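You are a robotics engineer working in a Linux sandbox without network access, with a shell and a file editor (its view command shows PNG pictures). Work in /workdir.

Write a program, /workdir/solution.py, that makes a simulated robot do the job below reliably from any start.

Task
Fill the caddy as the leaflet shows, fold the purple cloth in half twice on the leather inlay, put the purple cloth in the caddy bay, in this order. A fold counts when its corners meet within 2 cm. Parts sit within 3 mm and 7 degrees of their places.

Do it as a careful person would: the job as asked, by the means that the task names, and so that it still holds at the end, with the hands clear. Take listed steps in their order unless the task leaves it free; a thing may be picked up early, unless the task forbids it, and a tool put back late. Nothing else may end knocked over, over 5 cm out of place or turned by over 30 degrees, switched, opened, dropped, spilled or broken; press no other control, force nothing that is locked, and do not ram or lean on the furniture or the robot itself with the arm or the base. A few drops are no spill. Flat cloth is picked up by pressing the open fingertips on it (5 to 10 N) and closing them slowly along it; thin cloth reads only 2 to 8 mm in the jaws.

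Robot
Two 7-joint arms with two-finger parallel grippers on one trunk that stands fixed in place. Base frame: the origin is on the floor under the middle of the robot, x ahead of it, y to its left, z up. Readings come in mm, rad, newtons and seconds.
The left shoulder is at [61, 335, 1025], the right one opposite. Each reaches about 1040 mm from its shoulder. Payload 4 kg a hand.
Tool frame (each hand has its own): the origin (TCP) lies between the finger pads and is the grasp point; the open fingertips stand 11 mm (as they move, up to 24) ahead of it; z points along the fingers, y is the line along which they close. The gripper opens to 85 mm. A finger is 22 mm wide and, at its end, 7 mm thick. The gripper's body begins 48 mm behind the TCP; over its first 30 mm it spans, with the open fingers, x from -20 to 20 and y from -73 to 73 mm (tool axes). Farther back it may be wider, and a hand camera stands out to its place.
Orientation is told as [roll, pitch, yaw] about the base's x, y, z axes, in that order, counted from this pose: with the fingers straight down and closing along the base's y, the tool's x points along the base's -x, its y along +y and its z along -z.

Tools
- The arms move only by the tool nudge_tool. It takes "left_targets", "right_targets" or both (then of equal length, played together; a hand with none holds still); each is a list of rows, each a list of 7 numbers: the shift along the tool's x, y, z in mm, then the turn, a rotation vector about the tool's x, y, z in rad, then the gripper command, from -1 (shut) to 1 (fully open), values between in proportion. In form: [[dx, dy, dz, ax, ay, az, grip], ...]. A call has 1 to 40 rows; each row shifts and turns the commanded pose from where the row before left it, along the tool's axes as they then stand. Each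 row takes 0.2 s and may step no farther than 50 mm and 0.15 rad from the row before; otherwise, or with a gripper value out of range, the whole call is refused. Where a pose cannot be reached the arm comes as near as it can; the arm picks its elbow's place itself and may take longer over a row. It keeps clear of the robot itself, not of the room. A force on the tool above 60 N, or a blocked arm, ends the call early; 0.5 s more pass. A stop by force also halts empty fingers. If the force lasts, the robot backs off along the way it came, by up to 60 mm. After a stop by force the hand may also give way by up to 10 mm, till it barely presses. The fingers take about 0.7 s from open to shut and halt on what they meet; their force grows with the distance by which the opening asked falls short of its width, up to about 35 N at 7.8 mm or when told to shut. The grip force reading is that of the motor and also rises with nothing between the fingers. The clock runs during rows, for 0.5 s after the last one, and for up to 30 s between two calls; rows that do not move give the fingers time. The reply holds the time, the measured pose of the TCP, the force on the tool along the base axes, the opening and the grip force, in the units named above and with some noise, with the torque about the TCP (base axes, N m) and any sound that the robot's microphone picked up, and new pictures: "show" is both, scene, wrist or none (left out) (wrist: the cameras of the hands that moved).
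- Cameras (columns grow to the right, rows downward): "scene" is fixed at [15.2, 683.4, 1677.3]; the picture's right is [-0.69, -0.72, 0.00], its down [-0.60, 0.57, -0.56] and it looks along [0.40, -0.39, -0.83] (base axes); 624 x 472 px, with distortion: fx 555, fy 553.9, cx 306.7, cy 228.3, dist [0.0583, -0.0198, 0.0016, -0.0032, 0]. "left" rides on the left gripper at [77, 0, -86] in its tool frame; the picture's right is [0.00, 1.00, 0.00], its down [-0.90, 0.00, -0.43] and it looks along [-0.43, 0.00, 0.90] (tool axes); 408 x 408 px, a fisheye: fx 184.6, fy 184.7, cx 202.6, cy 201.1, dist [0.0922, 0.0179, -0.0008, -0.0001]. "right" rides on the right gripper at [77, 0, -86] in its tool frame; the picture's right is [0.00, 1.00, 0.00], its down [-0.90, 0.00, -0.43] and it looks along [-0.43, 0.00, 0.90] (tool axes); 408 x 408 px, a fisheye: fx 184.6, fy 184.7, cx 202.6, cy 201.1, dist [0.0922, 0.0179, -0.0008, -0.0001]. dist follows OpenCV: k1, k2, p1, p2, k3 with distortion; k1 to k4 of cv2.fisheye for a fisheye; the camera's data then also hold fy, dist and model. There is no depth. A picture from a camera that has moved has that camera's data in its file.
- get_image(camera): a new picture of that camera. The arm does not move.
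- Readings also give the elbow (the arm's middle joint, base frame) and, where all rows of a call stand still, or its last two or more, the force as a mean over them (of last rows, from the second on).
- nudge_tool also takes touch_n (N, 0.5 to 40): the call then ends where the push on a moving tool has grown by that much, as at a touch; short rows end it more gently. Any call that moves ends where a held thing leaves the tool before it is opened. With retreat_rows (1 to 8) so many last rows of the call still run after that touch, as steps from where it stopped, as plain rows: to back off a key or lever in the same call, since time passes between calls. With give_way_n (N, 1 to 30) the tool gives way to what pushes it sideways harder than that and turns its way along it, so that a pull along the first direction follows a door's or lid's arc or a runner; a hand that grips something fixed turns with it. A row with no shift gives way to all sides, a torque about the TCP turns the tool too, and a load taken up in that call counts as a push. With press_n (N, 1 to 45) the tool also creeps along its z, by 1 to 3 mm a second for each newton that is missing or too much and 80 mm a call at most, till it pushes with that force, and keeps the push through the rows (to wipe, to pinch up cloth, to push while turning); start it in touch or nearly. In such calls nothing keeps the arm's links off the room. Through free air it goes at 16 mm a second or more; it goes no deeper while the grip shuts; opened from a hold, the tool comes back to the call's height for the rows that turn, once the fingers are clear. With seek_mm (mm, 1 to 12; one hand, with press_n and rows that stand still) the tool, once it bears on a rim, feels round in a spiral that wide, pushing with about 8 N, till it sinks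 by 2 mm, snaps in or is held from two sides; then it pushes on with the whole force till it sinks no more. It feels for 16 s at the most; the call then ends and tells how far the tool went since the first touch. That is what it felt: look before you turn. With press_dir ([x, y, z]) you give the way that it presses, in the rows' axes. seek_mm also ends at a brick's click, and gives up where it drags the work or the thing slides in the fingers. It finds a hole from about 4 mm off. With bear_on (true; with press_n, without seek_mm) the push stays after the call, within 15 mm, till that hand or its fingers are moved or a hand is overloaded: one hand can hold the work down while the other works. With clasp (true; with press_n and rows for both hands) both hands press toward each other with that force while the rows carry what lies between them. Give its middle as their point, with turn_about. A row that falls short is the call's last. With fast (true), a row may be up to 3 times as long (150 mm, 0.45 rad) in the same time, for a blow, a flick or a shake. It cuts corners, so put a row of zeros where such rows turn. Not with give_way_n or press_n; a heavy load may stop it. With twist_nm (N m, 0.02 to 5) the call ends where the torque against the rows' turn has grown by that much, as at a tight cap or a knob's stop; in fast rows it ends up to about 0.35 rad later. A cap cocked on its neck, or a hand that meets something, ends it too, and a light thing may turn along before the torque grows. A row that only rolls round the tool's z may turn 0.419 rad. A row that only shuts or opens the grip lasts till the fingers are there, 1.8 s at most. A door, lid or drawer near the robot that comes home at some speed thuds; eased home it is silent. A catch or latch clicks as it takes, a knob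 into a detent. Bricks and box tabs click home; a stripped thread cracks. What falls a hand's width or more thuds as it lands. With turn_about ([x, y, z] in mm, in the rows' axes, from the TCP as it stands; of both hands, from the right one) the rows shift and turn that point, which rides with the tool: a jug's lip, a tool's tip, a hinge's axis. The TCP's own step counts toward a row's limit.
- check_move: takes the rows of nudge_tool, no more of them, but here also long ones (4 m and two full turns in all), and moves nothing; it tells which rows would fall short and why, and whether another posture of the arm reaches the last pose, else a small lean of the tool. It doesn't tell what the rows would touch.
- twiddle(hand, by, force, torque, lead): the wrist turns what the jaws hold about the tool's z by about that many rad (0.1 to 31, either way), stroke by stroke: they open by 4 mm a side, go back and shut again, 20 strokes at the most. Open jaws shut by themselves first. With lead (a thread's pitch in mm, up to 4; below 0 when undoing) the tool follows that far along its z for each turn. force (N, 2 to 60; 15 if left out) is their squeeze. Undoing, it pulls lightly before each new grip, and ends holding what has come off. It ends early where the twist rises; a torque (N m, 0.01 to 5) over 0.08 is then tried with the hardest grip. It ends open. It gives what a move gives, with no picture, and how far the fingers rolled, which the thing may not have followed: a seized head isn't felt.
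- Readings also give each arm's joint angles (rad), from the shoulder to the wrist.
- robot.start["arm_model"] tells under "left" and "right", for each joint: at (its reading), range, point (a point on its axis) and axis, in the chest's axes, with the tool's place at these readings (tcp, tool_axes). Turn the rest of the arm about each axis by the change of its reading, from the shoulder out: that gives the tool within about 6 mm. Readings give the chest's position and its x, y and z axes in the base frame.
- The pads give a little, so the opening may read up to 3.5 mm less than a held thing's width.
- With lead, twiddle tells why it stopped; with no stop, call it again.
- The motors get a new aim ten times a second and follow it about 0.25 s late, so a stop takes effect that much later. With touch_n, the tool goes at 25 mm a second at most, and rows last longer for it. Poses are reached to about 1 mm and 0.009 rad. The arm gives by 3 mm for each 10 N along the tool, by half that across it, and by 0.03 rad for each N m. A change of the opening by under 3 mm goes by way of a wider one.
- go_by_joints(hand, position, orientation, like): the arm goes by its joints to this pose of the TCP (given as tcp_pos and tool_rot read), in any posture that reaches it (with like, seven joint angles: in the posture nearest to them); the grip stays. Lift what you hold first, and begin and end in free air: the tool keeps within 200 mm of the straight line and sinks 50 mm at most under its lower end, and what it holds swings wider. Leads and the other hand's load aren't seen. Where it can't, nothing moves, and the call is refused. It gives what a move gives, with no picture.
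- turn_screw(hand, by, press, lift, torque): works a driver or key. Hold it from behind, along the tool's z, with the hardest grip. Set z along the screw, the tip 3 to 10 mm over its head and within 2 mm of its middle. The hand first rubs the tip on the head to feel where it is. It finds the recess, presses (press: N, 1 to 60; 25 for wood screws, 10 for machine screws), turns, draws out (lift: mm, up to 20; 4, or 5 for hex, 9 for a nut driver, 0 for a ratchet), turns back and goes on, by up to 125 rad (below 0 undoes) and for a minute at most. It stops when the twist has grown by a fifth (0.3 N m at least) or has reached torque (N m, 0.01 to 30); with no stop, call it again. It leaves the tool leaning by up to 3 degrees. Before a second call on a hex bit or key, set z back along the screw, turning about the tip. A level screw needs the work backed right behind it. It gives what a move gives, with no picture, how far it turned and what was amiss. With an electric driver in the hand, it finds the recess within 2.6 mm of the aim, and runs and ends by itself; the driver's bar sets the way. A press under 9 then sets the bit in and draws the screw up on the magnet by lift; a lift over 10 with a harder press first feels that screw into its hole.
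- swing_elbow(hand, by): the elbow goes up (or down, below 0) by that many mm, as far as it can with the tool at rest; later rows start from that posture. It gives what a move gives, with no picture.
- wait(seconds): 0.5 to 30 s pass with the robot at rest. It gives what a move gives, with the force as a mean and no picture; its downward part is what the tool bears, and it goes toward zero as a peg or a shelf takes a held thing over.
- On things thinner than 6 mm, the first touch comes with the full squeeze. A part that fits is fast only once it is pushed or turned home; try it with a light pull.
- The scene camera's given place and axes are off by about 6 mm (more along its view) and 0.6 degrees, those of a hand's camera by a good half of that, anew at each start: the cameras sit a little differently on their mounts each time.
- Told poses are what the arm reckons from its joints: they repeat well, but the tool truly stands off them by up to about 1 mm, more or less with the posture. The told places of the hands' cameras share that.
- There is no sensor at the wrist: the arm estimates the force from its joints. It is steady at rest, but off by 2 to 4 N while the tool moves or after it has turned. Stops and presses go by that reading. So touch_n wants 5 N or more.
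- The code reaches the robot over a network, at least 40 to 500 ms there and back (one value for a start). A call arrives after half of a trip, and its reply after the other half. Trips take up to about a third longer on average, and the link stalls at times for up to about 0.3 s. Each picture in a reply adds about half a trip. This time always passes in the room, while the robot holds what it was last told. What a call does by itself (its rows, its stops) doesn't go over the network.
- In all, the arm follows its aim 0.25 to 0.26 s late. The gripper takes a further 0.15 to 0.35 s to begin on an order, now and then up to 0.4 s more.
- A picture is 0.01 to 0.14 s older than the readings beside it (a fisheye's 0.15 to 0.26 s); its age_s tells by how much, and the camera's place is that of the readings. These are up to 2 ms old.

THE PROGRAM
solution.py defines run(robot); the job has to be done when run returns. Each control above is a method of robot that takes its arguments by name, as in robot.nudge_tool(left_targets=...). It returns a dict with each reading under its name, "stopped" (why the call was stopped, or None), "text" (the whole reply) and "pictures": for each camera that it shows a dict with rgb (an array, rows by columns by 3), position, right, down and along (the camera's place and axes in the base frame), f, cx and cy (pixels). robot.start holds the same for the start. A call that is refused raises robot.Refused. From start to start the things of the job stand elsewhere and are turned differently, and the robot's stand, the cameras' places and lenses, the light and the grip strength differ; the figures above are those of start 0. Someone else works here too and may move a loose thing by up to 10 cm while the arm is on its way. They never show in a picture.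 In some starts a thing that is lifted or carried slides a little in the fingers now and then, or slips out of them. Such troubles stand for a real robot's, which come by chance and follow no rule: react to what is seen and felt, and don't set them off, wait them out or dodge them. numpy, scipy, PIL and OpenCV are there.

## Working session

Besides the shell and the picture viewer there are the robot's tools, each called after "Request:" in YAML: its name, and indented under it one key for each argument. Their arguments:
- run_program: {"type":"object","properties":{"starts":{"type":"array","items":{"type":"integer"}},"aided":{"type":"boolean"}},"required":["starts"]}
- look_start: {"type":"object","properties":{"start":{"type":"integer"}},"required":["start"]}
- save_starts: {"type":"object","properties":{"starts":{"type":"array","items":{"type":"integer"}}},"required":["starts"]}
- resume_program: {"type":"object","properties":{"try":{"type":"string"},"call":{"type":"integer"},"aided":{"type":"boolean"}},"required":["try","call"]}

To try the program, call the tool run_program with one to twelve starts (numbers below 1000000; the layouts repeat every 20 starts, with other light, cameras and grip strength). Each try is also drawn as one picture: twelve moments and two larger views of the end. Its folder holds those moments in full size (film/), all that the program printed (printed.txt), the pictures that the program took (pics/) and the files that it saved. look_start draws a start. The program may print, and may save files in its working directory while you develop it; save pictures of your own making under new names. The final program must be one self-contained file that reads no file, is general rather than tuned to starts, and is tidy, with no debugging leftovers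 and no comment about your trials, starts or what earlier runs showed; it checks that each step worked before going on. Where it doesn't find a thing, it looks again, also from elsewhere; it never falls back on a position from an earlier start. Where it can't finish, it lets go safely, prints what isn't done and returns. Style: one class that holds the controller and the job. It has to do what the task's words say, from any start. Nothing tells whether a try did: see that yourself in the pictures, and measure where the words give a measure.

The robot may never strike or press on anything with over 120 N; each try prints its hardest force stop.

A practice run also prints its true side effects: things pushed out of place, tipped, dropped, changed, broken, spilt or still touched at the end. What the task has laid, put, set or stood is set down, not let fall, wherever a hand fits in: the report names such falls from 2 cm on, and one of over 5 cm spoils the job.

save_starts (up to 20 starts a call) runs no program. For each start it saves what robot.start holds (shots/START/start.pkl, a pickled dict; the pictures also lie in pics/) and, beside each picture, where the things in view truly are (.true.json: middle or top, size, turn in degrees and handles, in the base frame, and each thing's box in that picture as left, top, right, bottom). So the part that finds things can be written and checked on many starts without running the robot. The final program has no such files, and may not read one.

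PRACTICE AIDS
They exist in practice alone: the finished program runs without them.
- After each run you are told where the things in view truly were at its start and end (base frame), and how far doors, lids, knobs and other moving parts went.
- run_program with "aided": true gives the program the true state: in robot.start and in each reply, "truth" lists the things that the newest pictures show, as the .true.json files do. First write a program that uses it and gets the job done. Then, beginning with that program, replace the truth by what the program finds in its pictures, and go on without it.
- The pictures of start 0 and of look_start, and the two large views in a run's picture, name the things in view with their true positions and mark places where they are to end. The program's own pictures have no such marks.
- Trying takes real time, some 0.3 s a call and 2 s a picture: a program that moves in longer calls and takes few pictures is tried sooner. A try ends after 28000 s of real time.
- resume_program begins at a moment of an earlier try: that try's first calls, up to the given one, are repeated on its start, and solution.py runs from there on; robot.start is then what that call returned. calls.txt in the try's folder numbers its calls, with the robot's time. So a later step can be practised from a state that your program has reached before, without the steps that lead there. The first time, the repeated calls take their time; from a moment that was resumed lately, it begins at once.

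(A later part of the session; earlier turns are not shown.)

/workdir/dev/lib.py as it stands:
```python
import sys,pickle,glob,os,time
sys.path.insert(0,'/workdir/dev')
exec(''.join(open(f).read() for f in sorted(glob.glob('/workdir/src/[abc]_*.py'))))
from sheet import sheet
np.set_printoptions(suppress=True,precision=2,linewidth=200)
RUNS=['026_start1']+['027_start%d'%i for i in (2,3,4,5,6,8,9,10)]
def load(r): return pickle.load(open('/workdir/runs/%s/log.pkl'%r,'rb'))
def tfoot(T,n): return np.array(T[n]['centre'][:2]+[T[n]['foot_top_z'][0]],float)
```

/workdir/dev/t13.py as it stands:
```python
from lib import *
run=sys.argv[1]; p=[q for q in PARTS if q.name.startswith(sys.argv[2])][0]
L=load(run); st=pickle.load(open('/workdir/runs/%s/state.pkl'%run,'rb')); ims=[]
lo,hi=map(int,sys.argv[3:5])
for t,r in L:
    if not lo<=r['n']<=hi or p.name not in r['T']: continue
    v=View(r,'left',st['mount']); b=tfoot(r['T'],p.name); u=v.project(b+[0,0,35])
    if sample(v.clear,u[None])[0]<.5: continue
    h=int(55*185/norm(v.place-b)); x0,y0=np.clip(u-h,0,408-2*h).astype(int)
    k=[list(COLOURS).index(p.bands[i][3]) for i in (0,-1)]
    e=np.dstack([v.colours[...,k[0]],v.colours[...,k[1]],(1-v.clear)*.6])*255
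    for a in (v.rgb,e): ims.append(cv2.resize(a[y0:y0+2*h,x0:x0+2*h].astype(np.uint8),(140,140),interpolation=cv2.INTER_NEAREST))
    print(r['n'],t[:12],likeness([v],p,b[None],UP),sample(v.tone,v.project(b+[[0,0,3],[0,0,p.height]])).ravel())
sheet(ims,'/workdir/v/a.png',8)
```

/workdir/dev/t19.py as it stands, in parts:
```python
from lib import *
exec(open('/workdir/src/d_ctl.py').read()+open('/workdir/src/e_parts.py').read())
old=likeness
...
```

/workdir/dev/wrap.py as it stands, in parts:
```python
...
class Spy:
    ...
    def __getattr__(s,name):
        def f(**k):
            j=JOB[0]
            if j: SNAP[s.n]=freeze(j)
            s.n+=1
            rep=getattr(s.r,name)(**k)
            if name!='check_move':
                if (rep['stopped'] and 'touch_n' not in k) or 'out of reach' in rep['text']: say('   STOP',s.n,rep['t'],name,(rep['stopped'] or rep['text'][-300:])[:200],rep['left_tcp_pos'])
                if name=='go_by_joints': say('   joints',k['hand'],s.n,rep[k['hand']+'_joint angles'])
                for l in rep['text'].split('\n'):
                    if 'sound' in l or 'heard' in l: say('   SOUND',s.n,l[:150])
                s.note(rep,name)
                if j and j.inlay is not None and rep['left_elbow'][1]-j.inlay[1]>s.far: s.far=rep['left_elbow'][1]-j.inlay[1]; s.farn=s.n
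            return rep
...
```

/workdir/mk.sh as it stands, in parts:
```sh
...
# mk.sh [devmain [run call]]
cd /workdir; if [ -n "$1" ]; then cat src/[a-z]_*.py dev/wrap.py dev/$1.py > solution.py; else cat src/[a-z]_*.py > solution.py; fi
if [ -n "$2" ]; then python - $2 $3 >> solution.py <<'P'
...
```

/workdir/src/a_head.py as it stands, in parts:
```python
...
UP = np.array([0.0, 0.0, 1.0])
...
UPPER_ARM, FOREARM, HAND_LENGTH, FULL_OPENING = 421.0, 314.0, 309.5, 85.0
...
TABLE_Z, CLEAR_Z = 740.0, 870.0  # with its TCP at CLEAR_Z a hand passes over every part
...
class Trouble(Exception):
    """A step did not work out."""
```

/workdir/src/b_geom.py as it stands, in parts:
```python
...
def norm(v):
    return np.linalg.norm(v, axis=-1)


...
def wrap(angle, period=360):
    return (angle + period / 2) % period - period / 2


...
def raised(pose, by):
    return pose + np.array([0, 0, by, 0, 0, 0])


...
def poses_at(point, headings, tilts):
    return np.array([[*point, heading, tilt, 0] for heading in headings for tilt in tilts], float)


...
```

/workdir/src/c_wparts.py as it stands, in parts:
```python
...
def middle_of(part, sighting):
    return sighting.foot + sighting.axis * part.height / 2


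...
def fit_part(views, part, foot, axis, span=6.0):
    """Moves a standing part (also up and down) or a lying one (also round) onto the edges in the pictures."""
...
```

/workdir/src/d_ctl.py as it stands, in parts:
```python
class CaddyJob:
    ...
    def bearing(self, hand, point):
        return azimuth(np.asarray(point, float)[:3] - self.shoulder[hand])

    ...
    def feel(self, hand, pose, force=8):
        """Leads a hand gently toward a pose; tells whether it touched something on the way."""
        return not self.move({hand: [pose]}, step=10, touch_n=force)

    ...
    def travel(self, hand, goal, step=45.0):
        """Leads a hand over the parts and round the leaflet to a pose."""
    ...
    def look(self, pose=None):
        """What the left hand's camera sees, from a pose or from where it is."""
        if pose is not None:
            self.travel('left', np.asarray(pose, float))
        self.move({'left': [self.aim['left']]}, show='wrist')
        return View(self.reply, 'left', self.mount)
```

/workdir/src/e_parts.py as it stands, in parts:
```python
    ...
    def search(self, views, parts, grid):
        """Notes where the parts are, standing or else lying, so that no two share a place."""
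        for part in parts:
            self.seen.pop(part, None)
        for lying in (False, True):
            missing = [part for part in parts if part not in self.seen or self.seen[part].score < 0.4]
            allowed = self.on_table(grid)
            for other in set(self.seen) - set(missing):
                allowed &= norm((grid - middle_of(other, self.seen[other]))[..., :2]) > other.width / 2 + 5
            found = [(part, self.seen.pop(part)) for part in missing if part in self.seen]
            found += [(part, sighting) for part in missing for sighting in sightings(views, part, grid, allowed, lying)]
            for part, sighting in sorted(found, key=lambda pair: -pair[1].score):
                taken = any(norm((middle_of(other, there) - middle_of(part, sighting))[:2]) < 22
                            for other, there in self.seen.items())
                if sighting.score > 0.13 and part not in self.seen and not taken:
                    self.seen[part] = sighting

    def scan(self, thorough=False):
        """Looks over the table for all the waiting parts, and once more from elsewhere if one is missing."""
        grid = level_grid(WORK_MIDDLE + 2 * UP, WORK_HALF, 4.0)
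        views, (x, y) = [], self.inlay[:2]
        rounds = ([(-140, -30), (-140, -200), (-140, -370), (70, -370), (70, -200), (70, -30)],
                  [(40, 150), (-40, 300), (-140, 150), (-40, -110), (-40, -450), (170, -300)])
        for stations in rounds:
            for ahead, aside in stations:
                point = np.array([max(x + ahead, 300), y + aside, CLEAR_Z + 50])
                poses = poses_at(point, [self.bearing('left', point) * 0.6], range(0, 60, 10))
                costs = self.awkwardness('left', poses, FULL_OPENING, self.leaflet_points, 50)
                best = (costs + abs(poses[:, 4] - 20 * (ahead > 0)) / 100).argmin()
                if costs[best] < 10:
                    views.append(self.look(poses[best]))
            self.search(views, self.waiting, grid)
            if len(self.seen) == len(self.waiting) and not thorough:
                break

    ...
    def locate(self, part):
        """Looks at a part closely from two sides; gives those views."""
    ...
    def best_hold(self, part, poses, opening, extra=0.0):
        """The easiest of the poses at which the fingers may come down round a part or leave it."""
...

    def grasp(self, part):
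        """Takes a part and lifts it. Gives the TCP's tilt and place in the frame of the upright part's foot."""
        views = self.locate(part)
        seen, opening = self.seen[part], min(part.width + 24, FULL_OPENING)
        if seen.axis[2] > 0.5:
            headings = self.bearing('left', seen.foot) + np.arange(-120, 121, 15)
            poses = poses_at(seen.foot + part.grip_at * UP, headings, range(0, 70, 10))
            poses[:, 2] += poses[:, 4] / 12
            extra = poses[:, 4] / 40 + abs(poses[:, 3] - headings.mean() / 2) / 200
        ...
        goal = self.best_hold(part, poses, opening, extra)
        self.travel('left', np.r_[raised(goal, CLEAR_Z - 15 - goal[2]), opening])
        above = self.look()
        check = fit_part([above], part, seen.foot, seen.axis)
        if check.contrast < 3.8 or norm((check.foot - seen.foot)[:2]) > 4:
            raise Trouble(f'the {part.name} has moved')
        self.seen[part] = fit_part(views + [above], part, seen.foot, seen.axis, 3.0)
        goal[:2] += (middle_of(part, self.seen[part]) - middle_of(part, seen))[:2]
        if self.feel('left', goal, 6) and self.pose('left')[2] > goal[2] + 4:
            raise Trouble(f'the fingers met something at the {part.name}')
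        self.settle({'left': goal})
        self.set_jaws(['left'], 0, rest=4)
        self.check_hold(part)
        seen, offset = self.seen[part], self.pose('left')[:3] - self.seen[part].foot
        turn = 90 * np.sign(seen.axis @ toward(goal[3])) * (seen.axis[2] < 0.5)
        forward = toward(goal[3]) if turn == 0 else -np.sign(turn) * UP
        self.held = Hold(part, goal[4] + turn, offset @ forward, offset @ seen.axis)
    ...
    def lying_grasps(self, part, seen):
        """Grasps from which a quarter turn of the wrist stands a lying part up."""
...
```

Request:
run_program:
  starts: [133,135,138,139,140,147]
  aided: true

```text
start 133: the program ran to its end; ended at 301 s after 159 calls; force stops 0; side effects: none; picture: runs/033_start133/film.png
truly, at the start (base frame, mm): silver dip jar middle [680.0, -125.0, 769.0], turned -64.0 degrees; polish bottle middle [631.0, 55.0, 781.0], turned 125.0 degrees; rinse bottle middle [483.0, -107.0, 781.0], turned -26.0 degrees; rouge stick middle [540.0, 14.0, 770.0], turned -177.0 degrees; swab tube middle [478.0, -269.0, 772.0], turned -116.0 degrees; wax stick middle [524.0, -43.0, 770.0], turned -87.0 degrees; dusting brush middle [588.0, -163.0, 780.0], turned 57.0 degrees; purple cloth middle [572.0, 129.0, 740.0], its own corners [[444.0, 259.0, 741.0], [439.0, 10.0, 741.0], [692.0, 3.0, 741.0], [696.0, 252.0, 742.0]], 100% lying open; leather inlay top [570.0, 130.0, 740.0], turned -90.0 degrees; caddy bay top [508.0, 420.0, 745.0], turned -90.0 degrees; grey goods tray middle [565.0, -145.0, 745.0], turned -90.0 degrees; caddy middle [565.0, 420.0, 754.0], turned -90.0 degrees
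truly, at the end (base frame, mm): silver dip jar middle [689.0, 480.0, 770.0], turned -30.0 degrees; polish bottle middle [691.0, 417.0, 785.0], turned 68.0 degrees; rinse bottle middle [692.0, 358.0, 782.0], turned -23.0 degrees; rouge stick middle [631.0, 486.0, 774.0], turned 126.0 degrees; swab tube middle [630.0, 439.0, 777.0], turned -143.0 degrees; wax stick middle [630.0, 394.0, 775.0], turned -56.0 degrees; dusting brush middle [630.0, 351.0, 781.0], turned 26.0 degrees; purple cloth middle [572.0, 129.0, 740.0], its own corners [[444.0, 259.0, 741.0], [439.0, 10.0, 741.0], [692.0, 3.0, 741.0], [696.0, 252.0, 742.0]], 100% lying open; leather inlay top [570.0, 130.0, 740.0], turned -90.0 degrees; caddy bay top [508.0, 420.0, 745.0], turned -90.0 degrees; grey goods tray middle [565.0, -145.0, 745.0], turned -90.0 degrees; caddy middle [565.0, 420.0, 754.0], turned -90.0 degrees; silver care set leaflet middle [897.0, 182.0, 873.0], turned -75.0 degrees

start 135: the program ran to its end; ended at 985 s after 431 calls; force stops 0; side effects: none; picture: runs/033_start135/film.png
truly, at the start (base frame, mm): silver dip jar middle [502.0, 5.0, 769.0], turned 61.0 degrees; polish bottle middle [650.0, 26.0, 784.0], turned 7.0 degrees; rinse bottle middle [617.0, 127.0, 777.0], turned -65.0 degrees; rouge stick middle [482.0, -117.0, 769.0], turned -63.0 degrees; swab tube middle [736.0, 159.0, 772.0], turned -126.0 degrees; wax stick middle [383.0, -112.0, 770.0], turned -124.0 degrees; dusting brush middle [826.0, -25.0, 776.0], turned -106.0 degrees; purple cloth middle [571.0, 279.0, 740.0], its own corners [[443.0, 409.0, 741.0], [439.0, 160.0, 741.0], [692.0, 153.0, 741.0], [696.0, 402.0, 742.0]], 100% lying open; leather inlay top [570.0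, 280.0, 740.0], turned -90.0 degrees; caddy bay top [508.0, 570.0, 745.0], turned -90.0 degrees; caddy middle [565.0, 570.0, 754.0], turned -90.0 degrees
truly, at the end (base frame, mm): silver dip jar middle [684.0, 629.0, 770.0], turned 62.0 degrees; polish bottle middle [686.0, 566.0, 785.0], turned 97.0 degrees; rinse bottle middle [686.0, 507.0, 782.0], turned -60.0 degrees; rouge stick middle [627.0, 636.0, 774.0], turned -63.0 degrees; swab tube middle [626.0, 588.0, 777.0], turned -178.0 degrees; wax stick middle [626.0, 543.0, 775.0], turned -94.0 degrees; dusting brush middle [695.0, 276.0, 777.0], turned -22.0 degrees; purple cloth middle [571.0, 279.0, 740.0], its own corners [[443.0, 409.0, 741.0], [439.0, 160.0, 741.0], [692.0, 153.0, 741.0], [696.0, 402.0, 742.0]], 100% lying open; leather inlay top [570.0, 280.0, 740.0], turned -90.0 degrees; caddy bay top [504.0, 571.0, 745.0], turned -90.0 degrees; caddy middle [560.0, 570.0, 754.0], turned -90.0 degrees
Looking again: the dusting brush is not where it was.
Looking again: the dusting brush is not where it was.
Looking again: the dusting brush has moved.
Looking again: the dusting brush is not in the fingers.
Looking again: the dusting brush has moved.
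Looking again: the dusting brush is not where it was.
Looking again: the dusting brush is not where it was.
Looking again: the dusting brush is not in the fingers.
Traceback (most recent call last):
  File "solution.py", line 994, in run
    try: main(j)
         ~~~~^^^
  File "solution.py", line 1000, in main
    j.survey(); j.fill_caddy()
                ~~~~~~~~~~~~^^
  File "solution.py", line 924, in fill_caddy
    raise Trouble('not all parts went in')
<run_path>.Trouble: not all parts went in

start 138: the program ran to its end; ended at 315 s after 163 calls; force stops 0; side effects: none; picture: runs/033_start138/film.png
truly, at the start (base frame, mm): silver dip jar middle [577.0, -83.0, 769.0], turned -129.0 degrees; polish bottle middle [362.0, 93.0, 780.0], turned -129.0 degrees; rinse bottle middle [401.0, -248.0, 777.0], turned -95.0 degrees; rouge stick middle [362.0, 11.0, 769.0], turned 98.0 degrees; swab tube middle [316.0, -90.0, 772.0], turned -141.0 degrees; wax stick middle [657.0, -76.0, 774.0], turned -151.0 degrees; dusting brush middle [529.0, -172.0, 776.0], turned 33.0 degrees; purple cloth middle [566.0, 131.0, 740.0], its own corners [[402.0, 212.0, 741.0], [480.0, -24.0, 741.0], [721.0, 52.0, 741.0], [643.0, 289.0, 742.0]], 100% lying open; leather inlay top [520.0, 180.0, 740.0], turned -90.0 degrees; caddy bay top [459.0, 470.0, 745.0], turned -90.0 degrees; grey goods tray middle [515.0, -95.0, 745.0], turned -90.0 degrees; caddy middle [515.0, 470.0, 754.0], turned -90.0 degrees; silver care set leaflet middle [861.0, 183.0, 873.0], turned -82.0 degrees
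truly, at the end (base frame, mm): silver dip jar middle [639.0, 530.0, 770.0], turned -128.0 degrees; polish bottle middle [641.0, 467.0, 785.0], turned 178.0 degrees; rinse bottle middle [642.0, 408.0, 782.0], turned -83.0 degrees; rouge stick middle [581.0, 536.0, 774.0], turned 106.0 degrees; swab tube middle [580.0, 488.0, 777.0], turned -171.0 degrees; wax stick middle [581.0, 443.0, 775.0], turned -149.0 degrees; dusting brush middle [580.0, 402.0, 781.0], turned 12.0 degrees; purple cloth middle [566.0, 131.0, 740.0], its own corners [[402.0, 212.0, 741.0], [480.0, -24.0, 741.0], [721.0, 52.0, 741.0], [643.0, 289.0, 742.0]], 100% lying open; leather inlay top [520.0, 180.0, 740.0], turned -90.0 degrees; caddy bay top [459.0, 470.0, 745.0], turned -90.0 degrees; grey goods tray middle [515.0, -95.0, 745.0], turned -90.0 degrees; caddy middle [515.0, 470.0, 754.0], turned -90.0 degrees; silver care set leaflet middle [861.0, 183.0, 873.0], turned -82.0 degrees

start 139: the program ran to its end; ended at 336 s after 170 calls; force stops 0; side effects: none; picture: runs/033_start139/film.png
truly, at the start (base frame, mm): silver dip jar middle [360.0, -97.0, 769.0], turned -25.0 degrees; polish bottle middle [574.0, -7.0, 780.0], turned -80.0 degrees; rinse bottle middle [409.0, 58.0, 778.0], turned 100.0 degrees; rouge stick middle [506.0, 36.0, 770.0], turned 169.0 degrees; swab tube middle [417.0, -243.0, 772.0], turned -116.0 degrees; wax stick middle [484.0, -121.0, 774.0], turned 159.0 degrees; dusting brush middle [380.0, -19.0, 776.0], turned 82.0 degrees; purple cloth middle [427.0, 141.0, 740.0], its own corners [[263.0, 223.0, 741.0], [341.0, -14.0, 741.0], [581.0, 62.0, 741.0], [504.0, 298.0, 742.0]], 100% lying open; leather inlay top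 [420.0, 180.0, 740.0], turned -90.0 degrees; caddy bay top [359.0, 470.0, 745.0], turned -90.0 degrees; caddy middle [415.0, 470.0, 754.0], turned -90.0 degrees; grey goods tray middle [415.0, -95.0, 745.0], turned -90.0 degrees; silver care set leaflet middle [732.0, 180.0, 873.0], turned -85.0 degrees
truly, at the end (base frame, mm): silver dip jar middle [541.0, 528.0, 770.0], turned -22.0 degrees; polish bottle middle [543.0, 466.0, 785.0], turned -132.0 degrees; rinse bottle middle [543.0, 406.0, 782.0], turned 102.0 degrees; rouge stick middle [482.0, 534.0, 774.0], turned 168.0 degrees; swab tube middle [482.0, 485.0, 777.0], turned -134.0 degrees; wax stick middle [483.0, 441.0, 775.0], turned -170.0 degrees; dusting brush middle [484.0, 399.0, 781.0], turned 160.0 degrees; purple cloth middle [427.0, 141.0, 740.0], its own corners [[263.0, 223.0, 741.0], [341.0, -14.0, 741.0], [581.0, 62.0, 741.0], [504.0, 298.0, 742.0]], 100% lying open; leather inlay top [420.0, 180.0, 740.0], turned -90.0 degrees; caddy bay top [360.0, 467.0, 745.0], turned -89.0 degrees; grey goods tray middle [415.0, -95.0, 745.0], turned -90.0 degrees; caddy middle [417.0, 467.0, 754.0], turned -89.0 degrees; silver care set leaflet middle [732.0, 180.0, 873.0], turned -85.0 degrees

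start 140: the program ran to its end; ended at 350 s after 182 calls; force stops 0; side effects: none; picture: runs/033_start140/film.png
truly, at the start (base frame, mm): silver dip jar middle [591.0, 197.0, 766.0], turned -43.0 degrees; polish bottle middle [341.0, 130.0, 780.0], turned 1.0 degrees; rinse bottle middle [510.0, 53.0, 781.0], turned 138.0 degrees; rouge stick middle [397.0, 204.0, 770.0], turned 56.0 degrees; swab tube middle [470.0, -26.0, 776.0], turned 62.0 degrees; wax stick middle [513.0, 115.0, 771.0], turned 102.0 degrees; dusting brush middle [567.0, 41.0, 780.0], turned 160.0 degrees; purple cloth middle [505.0, 229.0, 740.0], its own corners [[379.0, 363.0, 741.0], [370.0, 113.0, 741.0], [622.0, 102.0, 741.0], [630.0, 350.0, 742.0]], 100% lying open; leather inlay top [520.0, 280.0, 740.0], turned -90.0 degrees; caddy bay top [459.0, 570.0, 745.0], turned -90.0 degrees; caddy middle [515.0, 570.0, 754.0], turned -90.0 degrees
truly, at the end (base frame, mm): silver dip jar middle [640.0, 630.0, 770.0], turned -46.0 degrees; polish bottle middle [642.0, 567.0, 785.0], turned -46.0 degrees; rinse bottle middle [641.0, 508.0, 782.0], turned 143.0 degrees; rouge stick middle [580.0, 636.0, 774.0], turned 48.0 degrees; swab tube middle [581.0, 588.0, 777.0], turned 40.0 degrees; wax stick middle [581.0, 544.0, 775.0], turned 120.0 degrees; dusting brush middle [580.0, 501.0, 781.0], turned -137.0 degrees; purple cloth middle [505.0, 229.0, 740.0], its own corners [[379.0, 363.0, 741.0], [370.0, 113.0, 741.0], [622.0, 102.0, 741.0], [630.0, 350.0, 742.0]], 100% lying open; leather inlay top [520.0, 280.0, 740.0], turned -90.0 degrees; caddy bay top [459.0, 570.0, 745.0], turned -90.0 degrees; grey goods tray middle [515.0, 5.0, 745.0], turned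 -90.0 degrees; caddy middle [515.0, 570.0, 754.0], turned -90.0 degrees; silver care set leaflet middle [830.0, 221.0, 873.0], turned -91.0 degrees

start 147: the program ran to its end; ended at 358 s after 167 calls; force stops 0; side effects: none; picture: runs/033_start147/film.png
truly, at the start (base frame, mm): silver dip jar middle [546.0, 80.0, 765.0], turned 39.0 degrees; polish bottle middle [414.0, -145.0, 780.0], turned 62.0 degrees; rinse bottle middle [444.0, -1.0, 781.0], turned -11.0 degrees; rouge stick middle [530.0, -162.0, 769.0], turned -5.0 degrees; swab tube middle [344.0, 130.0, 772.0], turned -26.0 degrees; wax stick middle [320.0, -91.0, 770.0], turned -119.0 degrees; dusting brush middle [717.0, 21.0, 776.0], turned 35.0 degrees; purple cloth middle [583.0, 235.0, 740.0], its own corners [[432.0, 339.0, 741.0], [476.0, 93.0, 741.0], [725.0, 135.0, 741.0], [680.0, 380.0, 742.0]], 100% lying open; leather inlay top [520.0, 230.0, 740.0], turned -90.0 degrees; caddy bay top [458.0, 520.0, 745.0], turned -90.0 degrees; caddy middle [515.0, 520.0, 754.0], turned -90.0 degrees
truly, at the end (base frame, mm): silver dip jar middle [639.0, 580.0, 770.0], turned 45.0 degrees; polish bottle middle [641.0, 517.0, 785.0], turned 12.0 degrees; rinse bottle middle [641.0, 458.0, 782.0], turned -18.0 degrees; rouge stick middle [580.0, 586.0, 774.0], turned 22.0 degrees; swab tube middle [580.0, 539.0, 777.0], turned -59.0 degrees; wax stick middle [581.0, 493.0, 775.0], turned -88.0 degrees; dusting brush middle [581.0, 451.0, 781.0], turned 118.0 degrees; purple cloth middle [583.0, 235.0, 740.0], its own corners [[432.0, 339.0, 741.0], [476.0, 93.0, 741.0], [725.0, 135.0, 741.0], [680.0, 380.0, 742.0]], 100% lying open; leather inlay top [520.0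, 230.0, 740.0], turned -90.0 degrees; caddy bay top [458.0, 520.0, 745.0], turned -90.0 degrees; grey goods tray middle [515.0, -45.0, 745.0], turned -90.0 degrees; caddy middle [515.0, 520.0, 754.0], turned -90.0 degrees; silver care set leaflet middle [862.0, 253.0, 873.0], turned -91.0 degrees
```

```bash
cd /workdir; for d in runs/033*; do echo == $d; grep -v '      in True\|find_holes' $d/notes.txt | cut -c1-170 | head -30; done
```

```text
== runs/033_start133
   STOP 3 9.2 swing_elbow .5, -0.9]
right_torque: [0.19, -0.07, 0.45]
right_grip_width: 85.2
right_finger_force: 0.0
right_joint angles: [-0.606, 0.094, -0.019, 1.731, -0.099, 1.169, 0.616]
right_elbow: [89.9, -357.0, 1444.1]
 [460.3, 289.0, 1059.9]
survey 16 [570. 127. 740.   0.] [808. 157. 740.  14.] [565.1 420.2 767.5  -0. ] [-3.9  1.   8.1 -2.2 -2.5  0.2 -0.4]
scan 28 dus 1.45 e0 rin 1.15 e0 swa 0.97 e0 sil 0.80 e1 wax 0.63 e0 pol 0.57 e0 rou 0.55 e1
silver 38 t77 score 0.70 9.2 err [ -0.1   0.1 -91.3] pose [-66.4  29.9] hold [30.   0.2 48.4] w 47.9 q [-0.8  0.5  0.8  0.4]
   STOP 47 95.6 swing_elbow 1.7, -1.9]
right_torque: [0.09, 0.12, 0.49]
right_grip_width: 85.2
right_finger_force: 0.0
right_joint angles: [-0.604, 0.094, -0.017, 1.733, -0.099, 1.169, 0.618]
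right_elbow: [88.8, -357.0, 1444.1]
 [689.0, 480.4, 869.8]
rinse  57 t114 score 1.06 9.1 err [ -0.2  -0.1 -94.1] pose [13.9 -0. ] hold [ 0.  -0.1 51.6] w 32.0 q [ 0.5 -0.4  1.3 -0.8]
polish 75 t144 score 0.78 7.5 err [ -0.1  -1.  -94.6] pose [-10.9  -0.1] hold [ 0.  -0.1 58.2] w 38.1 q [ 0.4 -0.3  1.3 -0.1]
rouge  94 t179 score 0.27 8.0 err [  0.6   0.3 -95.8] pose [41.7  0. ] hold [ 0.  -0.3 50.9] w 26.9 q [ 0.6 -0.5  1.2 -1. ]
wax st 112 t212 score 0.79 8.2 err [ -0.7  -0.9 -94. ] pose [-23.7   0. ] hold [ 0.  -0.2 50.4] w 18.9 q [ 0.3 -0.3  1.2 -0.1]
swab t 130 t245 score 0.75 7.2 err [ -1.3  -0.2 -95.5] pose [-40.   20.1] hold [20.  -0.3 54. ] w 22.8 q [ 0.3 -0.2  0.9 -0.2]
dustin 146 t278 score 1.19 10.4 err [ -1.   -0.9 -93.1] pose [-28.2  19.9] hold [20.  -0.4 61.9] w 18.4 q [ 0.2 -0.1  0.9 -0.2]
end 159 300.8 elbow 501.0 39
== runs/033_start135
   joints right 3 [-1.114, 0.126, -0.593, 1.721, -0.017, 1.159, 0.532]
   joints left 5 [-0.496, 0.049, -0.511, 1.785, 0.028, 1.138, -0.024]
   STOP 14 38.0 swing_elbow -1.8, -3.0]
right_torque: [0.96, 0.54, -0.12]
right_grip_width: 85.1
right_finger_force: 0.0
right_joint angles: [-1.114, 0.126, -0.592, 1.721, -0.019, 1.161, 0.534]
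right_elbow: [76.0, -377.0, 1442.9 [635.7, 609.5, 871.5]
survey 18 [570. 277. 740.   0.] [811. 223. 740.  -2.] [565.  570.1 767.5   0.1] [ 0.4  3.8 -0.5 -3.1 -2.7 -0.5 -0.9]
scan 30 sil 0.89 e1 dus 0.84 e1 pol 0.84 e0 rou 0.83 e1 wax 0.82 e1 rin 0.60 e0 swa 0.56 e2
silver 42 t92 score 0.80 9.9 err [ -0.3  -1.  -93. ] pose [-21.9   0. ] hold [ 0.  -0.3 45.7] w 47.6 q [-0.2  0.1  1.1 -0.3]
rinse  63 t131 score 0.47 7.8 err [  0.7  -0.1 -97.3] pose [-20.6   0. ] hold [ 0.   0.  52.3] w 32.0 q [-0.1  0.1  1.2 -0. ]
polish 80 t163 score 0.76 8.9 err [ -1.    0.1 -91.7] pose [-12.7   9.9] hold [10.  -0.2 59.4] w 38.0 q [-0.   0.1  1.1 -0.3]
rouge  100 t202 score 0.60 7.5 err [  0.5  -0.6 -97. ] pose [-17.2   0.1] hold [ 0.   0.1 50.9] w 26.9 q [-0.1  0.1  1.2 -0.6]
wax st 119 t240 score 0.72 9.1 err [  0.4   0.1 -96.7] pose [-24.4  -0.1] hold [ 0.   0.3 50.2] w 18.9 q [-0.1  0.1  1.1 -0.6]
swab t 137 t276 score 0.68 7.6 err [  0.6   0.5 -95.4] pose [-14.6   9.8] hold [10.  -0.5 53.1] w 22.8 q [-0.   0.   1.1  0. ]
dustin 158 t316 score 0.78 8.1 err [  0.6  -0.5 -95.4] pose [ 4.7 59.9] hold [60.   0.5 65.4] w 17.9 q [ 1.  -0.2  0.3 -0.8]
   STOP 159 320.3 swing_elbow  -0.4, -4.6]
right_torque: [0.69, 0.47, -0.2]
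right_grip_width: 85.1
right_finger_force: 0.0
right_joint angles: [-1.107, 0.124, -0.583, 1.723, -0.021, 1.161, 0.536]
right_elbow: [76.0, -377.0, 1443.1 [827.2, -25.1, 900.8]
      set down 164 [690.1 277.5 870.1  84.6  60.    0. ]
   STOP 167 338.8 swing_elbow -0.9, -2.7]
right_torque: [0.85, 0.37, -0.07]
right_grip_width: 85.1
right_finger_force: 0.1
right_joint angles: [-1.105, 0.124, -0.583, 1.723, -0.021, 1.161, 0.536]
right_elbow: [76.1, -376.1, 1443.0 [577.5, 361.5, 870.1]
== runs/033_start138
   STOP 12 29.5 swing_elbow 3.5, -1.9]
right_torque: [1.71, -0.03, 0.16]
right_grip_width: 85.0
right_finger_force: 0.1
right_joint angles: [-0.681, 0.099, -0.101, 1.724, -0.093, 1.176, 0.609]
right_elbow: [89.0, -360.0, 1444.0] [593.0, 514.6, 871.4]
survey 16 [519. 178. 740.   0.] [766. 166. 740.   8.] [515.1 470.1 767.5  -0. ] [-5.  -1.5  7.9 -4.5 -0.1 -1.7 -0.5]
scan 28 wax 1.36 e1 dus 1.33 e1 swa 1.22 e1 rin 1.05 e0 sil 1.03 e0 pol 1.01 e0 rou 0.94 e0
silver 37 t78 score 0.82 10.5 err [ -0.3   0.  -91.8] pose [-23.7   9.9] hold [10.  -0.1 46.6] w 47.6 q [-0.1  0.1  1.  -0.4]
rinse  57 t116 score 0.69 8.8 err [ -0.1  -1.2 -98.4] pose [-29.7  10. ] hold [10.   0.1 52.9] w 31.8 q [-0.1  0.2  1.1 -0.6]
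polish 75 t151 score 1.13 8.5 err [ -0.7   0.4 -97.1] pose [-23.6   0.1] hold [ 0.  -0.2 58. ] w 37.4 q [-0.2  0.1  0.8 -0.3]
rouge  95 t186 score 0.86 8.2 err [ -0.1   0.3 -98.5] pose [-16.8   0. ] hold [ 0.  -0.6 50.8] w 26.9 q [-0.1  0.1  0.9 -0.6]
wax st 113 t220 score 1.66 11.0 err [ -0.1  -0.1 -92.9] pose [-19.7  20.1] hold [20.   0.1 51.4] w 18.9 q [ 0.1  0.1  0.9 -0.3]
swab t 134 t258 score 0.96 8.7 err [  0.4   0.2 -95.9] pose [-28.8  -0.1] hold [ 0.  -0.1 53.1] w 22.8 q [-0.2  0.1  1.  -0.6]
dustin 152 t292 score 1.37 9.9 err [  0.5  -0.3 -97.2] pose [-32.3   9.8] hold [10.   0.  61.6] w 18.5 q [-0.1  0.1  1.2 -0.3]
end 163 314.9 elbow 354.0 10
== runs/033_start139
   joints right 3 [-1.175, 0.136, -0.665, 1.714, -0.003, 1.169, 0.52]
   joints left 5 [-0.623, 0.054, -0.646, 1.787, 0.037, 1.133, -0.035]
   STOP 12 30.5 swing_elbow , 4.3, 3.4]
right_torque: [-0.14, 0.19, 0.17]
right_grip_width: 85.2
right_finger_force: 0.1
right_joint angles: [-1.173, 0.136, -0.663, 1.714, -0.003, 1.169, 0.52]
right_elbow: [74.0, -381.8, 1442.2] [419.7, -89.4, 1059.3]
survey 18 [420. 178. 740.   0.] [634. 172. 740.   6.] [414.8 470.1 767.5   0.2] [ 0.7 -1.2 -3.9  0.2  1.5 -0.3 -0.1]
scan 30 wax 1.03 e1 dus 0.81 e0 sil 0.65 e0 pol 0.64 e1 swa 0.62 e1 rou 0.44 e1 rin 0.27 e0
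silver 42 t94 score 0.68 8.2 err [ -0.1   0.4 -92.4] pose [-55.1  -0.1] hold [ 0.   0.5 46. ] w 47.6 q [-0.5  0.4  1.1 -0.3]
rinse  61 t129 score 0.26 6.3 err [  1.   -0.4 -95.9] pose [21.7 -0.1] hold [ 0.   0.1 51.6] w 31.2 q [-0.2  0.1  0.9 -1.2]
polish 79 t159 score 0.64 7.6 err [  0.    0.2 -96.1] pose [-18.6   0.1] hold [ 0.  -0.6 58.5] w 37.6 q [-0.3  0.3  1.3 -0.4]
rouge  100 t194 score 0.36 6.9 err [ -0.    0.3 -95.7] pose [-18.8  -0.1] hold [ 0.   0.1 50. ] w 26.8 q [-0.3  0.2  1.1 -0.4]
wax st 119 t228 score 0.99 9.5 err [ -0.1  -0.4 -94.5] pose [-17.   0.] hold [ 0.   0.1 50.1] w 18.8 q [-0.2  0.2  1.2 -0.6]
swab t 139 t263 score 0.59 6.4 err [  0.   -0.4 -95. ] pose [-28.3  10. ] hold [10.   0.1 53.3] w 22.8 q [-0.2  0.3  1.1 -0.7]
dustin 159 t298 score 0.78 7.3 err [  0.1   0.4 -97.5] pose [-17.8   0. ] hold [ 0.   0.2 60.1] w 18.0 q [-0.2  0.1  1.  -0.6]
   MOVED 164 324.9 caddy [415.0, 470.0, 754.0] [417.0, 467.0, 754.0] -90.0 -89.0 tilt 0 tcp [479.5, 394.7, 798.9]
end 170 335.7 elbow 360.0 43
== runs/033_start140
   joints right 3 [-1.147, 0.129, -0.632, 1.717, -0.01, 1.168, 0.527]
   joints left 5 [-0.639, 0.059, -0.668, 1.787, 0.051, 1.134, -0.047]
   STOP 12 31.1 swing_elbow , -1.7, 1.6]
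right_torque: [0.3, 0.48, -0.07]
right_grip_width: 85.0
right_finger_force: 0.0
right_joint angles: [-1.143, 0.131, -0.63, 1.716, -0.009, 1.168, 0.525]
right_elbow: [75.0, -380.1, 1442.0] [419.7, -90.1, 1058.7]
survey 18 [522. 280. 740.   0.] [739. 223. 740.  -2.] [514.9 570.1 767.5   0.1] [-3.3 -0.   1.  -0.5  0.3  2.5 -0.4]
scan 30 dus 1.19 e0 rin 0.94 e0 pol 0.76 e0 sil 0.64 e1 swa 0.49 e0 wax 0.35 e1 rou 0.24 e1
silver 42 t101 score 0.53 7.9 err [  0.3   0.2 -94.8] pose [-14.6   0. ] hold [ 0.   0.1 46.8] w 47.6 q [-0.4  0.3  1.1 -0.2]
rinse  61 t135 score 0.77 8.0 err [  1.    0.1 -94.3] pose [-47.1  -0.1] hold [ 0.   0.5 51.4] w 31.5 q [-0.5  0.4  1.1 -0. ]
polish 82 t171 score 0.60 7.9 err [ -0.   -0.5 -97.2] pose [-21.4   0.1] hold [ 0.   0.  58.3] w 38.1 q [-0.6  0.3  0.8 -0.5]
rouge  103 t209 score 0.22 7.5 err [  0.5   0.6 -97.7] pose [-6.4  0. ] hold [ 0.  -0.5 50.5] w 26.9 q [-0.4  0.2  0.8 -0.5]
wax st 121 t243 score 0.35 7.8 err [ -0.4   0.7 -95.7] pose [-11.    0.1] hold [ 0.  -0.2 51.1] w 18.9 q [-0.4  0.3  1.  -0.5]
swab t 150 t292 score 0.27 7.2 err [ -0.2  -0.6 -93.1] pose [-26.4  -0. ] hold [ 0.  -0.  52.4] w 22.8 q [-0.4  0.3  1.1 -0.5]
dustin 169 t327 score 1.18 10.2 err [ -1.    0.3 -94.1] pose [-15.2  -0.1] hold [ 0.   0.3 60.2] w 18.5 q [-0.3  0.2  1.2 -0.4]
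end 182 349.8 elbow 287.0 83
== runs/033_start147
   joints right 3 [-1.119, 0.129, -0.595, 1.714, -0.021, 1.169, 0.539]
   joints left 5 [-0.599, 0.059, -0.634, 1.782, 0.054, 1.14, -0.051]
   STOP 12 32.6 swing_elbow 0.7, 3.9]
right_torque: [0.1, -0.54, -0.01]
right_grip_width: 85.2
right_finger_force: 0.1
right_joint angles: [-1.119, 0.129, -0.595, 1.714, -0.021, 1.169, 0.539]
right_elbow: [76.1, -379.1, 1442.0]
 [418.8, -89.6, 1060.5]
survey 18 [519. 229. 740.   0.] [772. 256. 740.  -2.] [515.4 519.8 767.5   0. ] [-2.8  0.4  5.6 -0.8  3.1  2.2 -0.7]
scan 30 wax 1.20 e2 dus 1.15 e1 rin 1.05 e1 pol 0.96 e1 swa 0.89 e1 sil 0.72 e1 rou 0.69 e1
silver 41 t94 score 0.74 8.7 err [  0.   -0.7 -96.9] pose [-12.9   0. ] hold [ 0.  -0.  46.1] w 47.6 q [-0.4  0.3  1.1 -0.5]
rinse  59 t132 score 1.07 9.5 err [ -0.3  -0.3 -93.4] pose [-26.2   0. ] hold [ 0.  -0.2 52.1] w 31.6 q [-0.5  0.3  1.  -0.5]
polish 80 t173 score 0.97 8.9 err [ -0.7  -1.1 -95.8] pose [-23.6  -0. ] hold [ 0.  -0.1 58.3] w 37.6 q [-0.4  0.3  1.2 -0.7]
rouge  101 t216 score 0.58 6.8 err [ -0.1  -0.8 -97.2] pose [-31.8  10. ] hold [10.   0.2 52.3] w 26.8 q [-0.3  0.4  1.1 -0.5]
wax st 119 t256 score 0.90 8.5 err [  0.1  -1.9 -98. ] pose [-28.8  -0. ] hold [ 0.   0.7 50.5] w 18.8 q [-0.4  0.3  1.  -0.7]
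swab t 137 t295 score 0.85 7.8 err [  0.1  -0.7 -97.5] pose [-20.8   0. ] hold [ 0.  -0.2 52.4] w 22.8 q [-0.4  0.2  0.8 -0.5]
dustin 154 t331 score 1.12 8.9 err [  0.7  -1.  -98.1] pose [-10.6  20. ] hold [20.   0.3 62.6] w 17.6 q [-0.1  0.2  0.9 -0.4]
end 167 357.3 elbow 317.20000000000005 81
```

```bash
cd /workdir; cat > dev/ed.py <<'E'
def sub(p,a,b):
    p='/workdir/'+p; s=open(p).read(); assert s.count(a)==1,(p,a,s.count(a)); open(p,'w').write(s.replace(a,b))
def between(p,a,b,new):
    p='/workdir/'+p; s=open(p).read(); i=s.index(a); k=s.index(b,i) if b else len(s); open(p,'w').write(s[:i]+new+s[k:])
E
cd dev; python - <<'E'
from ed import *
e='src/e_parts.py'
sub(e,"if sighting.score > 0.13 and","if sighting.score > 0.17 and")
sub(e,"""            if len(self.seen) == len(self.waiting) and not thorough:""","""            if sum(seen.score > 0.35 for seen in self.seen.values()) == len(self.waiting) and not thorough:""")
between(e,"    def grasp(self","        if self.feel('left', goal, 6)",'''    def grasp_pose(self, part, opening):
        seen = self.seen[part]
        if seen.axis[2] < 0.5:
            return self.best_hold(part, self.lying_grasps(part, seen), opening)
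        headings = self.bearing('left', seen.foot) + np.arange(-120, 121, 15)
        poses = poses_at(seen.foot + part.grip_at * UP, headings, range(0, 70, 10))
        poses[:, 2] += poses[:, 4] / 12
        return self.best_hold(part, poses, opening, poses[:, 4] / 40 + abs(poses[:, 3] - headings.mean() / 2) / 200)

    def grasp(self, part):
        """Takes a part and lifts it, after a last look from right above it."""
        opening = min(part.width + 24, FULL_OPENING)
        for leeway in (3.5, 8):
            views = self.locate(part)
            seen, goal = self.seen[part], self.grasp_pose(part, opening)
            self.travel('left', np.r_[raised(goal, CLEAR_Z - 15 - goal[2]), opening])
            views.append(self.look())
            check = fit_part(views[-1:], part, seen.foot, seen.axis)
            if check.score > 0.4 / leeway and norm((check.foot - seen.foot)[:2]) < leeway:
                break
        else:
            raise Trouble(f'the {part.name} has moved')
        self.seen[part] = fit_part(views, part, seen.foot, seen.axis, 3.0)
        goal[:2] += (middle_of(part, self.seen[part]) - middle_of(part, seen))[:2]
''')
sub('dev/wrap.py',"or 'out of reach' in rep['text']: say","or ('out of reach' in rep['text'] and name!='swing_elbow'): say")
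E
cd ..; grep -v '^right_\|^ \[\|swing_elbow' runs/033_start135/notes.txt | sed -n 17,50p | cut -c1-200; cd dev; python t13.py 033_start135 dust 165 215
```

```text
      in True 146 [-66.3  10. ] [564.7 570.4 767.5   0.1]
dustin 158 t316 score 0.78 8.1 err [  0.6  -0.5 -95.4] pose [ 4.7 59.9] hold [60.   0.5 65.4] w 17.9 q [ 1.  -0.2  0.3 -0.8]
      set down 164 [690.1 277.5 870.1  84.6  60.    0. ]
   TROUBLE in grasp 169 the dusting brush is not where it was
scan 185 dus 0.37L e447
   TROUBLE in grasp 197 the dusting brush is not where it was
   joints left 202 [-0.604, 0.059, -0.627, 1.782, 0.04, 1.138, -0.04]
scan 214 dus 0.35L e443
   TROUBLE in grasp 224 the dusting brush has moved
scan 252 dus 0.43L e442
   MOVED 260 549.1 polish bottle [691.0, 567.0, 785.0] [688.0, 566.0, 785.0] 97.0 97.0 tilt 0 tcp [409.0, 585.5, 771.8]
   MOVED 260 549.1 rinse bottle [691.0, 508.0, 782.0] [688.0, 507.0, 782.0] -59.0 -60.0 tilt 0 tcp [409.0, 585.5, 771.8]
   TROUBLE in grasp 260 the dusting brush is not in the fingers
scan 288 dus 0.42L e439
   TROUBLE in grasp 298 the dusting brush has moved
scan 327 dus 0.43L e456
   TROUBLE in grasp 339 the dusting brush is not where it was
   joints left 344 [-0.513, 0.054, -0.532, 1.78, 0.033, 1.141, -0.03]
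scan 368 dus 0.43L e445
   TROUBLE in grasp 380 the dusting brush is not where it was
scan 408 dus 0.44L e447
   TROUBLE in grasp 427 the dusting brush is not in the fingers
Traceback (most recent call last):
  File "solution.py", line 994, in run
    try: main(j)
         ~~~~^^^
  File "solution.py", line 1000, in main
    j.survey(); j.fill_caddy()
                ~~~~~~~~~~~~^^
  File "solution.py", line 924, in fill_caddy
    raise Trouble('not all parts went in')
<run_path>.Trouble: not all parts went in

end 431 985.3 elbow 322.0 12
166 move/locate/ [0.1] [ 0.31  0.25 -1.19  0.26 -0.31 -0.07]
169 move/locate/ [0.1] [ 0.29  0.26 -1.15  0.27 -0.31 -0.08]
181 move/scan/fi [0.18] [ 0.37  0.1  -1.6   0.25 -0.26 -0.14]
183 move/scan/fi [0.12] [ 0.34  0.13 -1.78  0.27 -0.3  -0.33]
185 move/scan/fi [0.26] [ 0.32 -0.23 -0.9   0.29 -0.33 -0.42]
210 move/scan/fi [0.17] [ 0.39  0.12 -1.64  0.25 -0.26 -0.15]
212 move/scan/fi [0.12] [ 0.33  0.14 -1.74  0.27 -0.3  -0.31]
214 move/scan/fi [0.26] [ 0.31 -0.23 -0.86  0.29 -0.33 -0.44]
```

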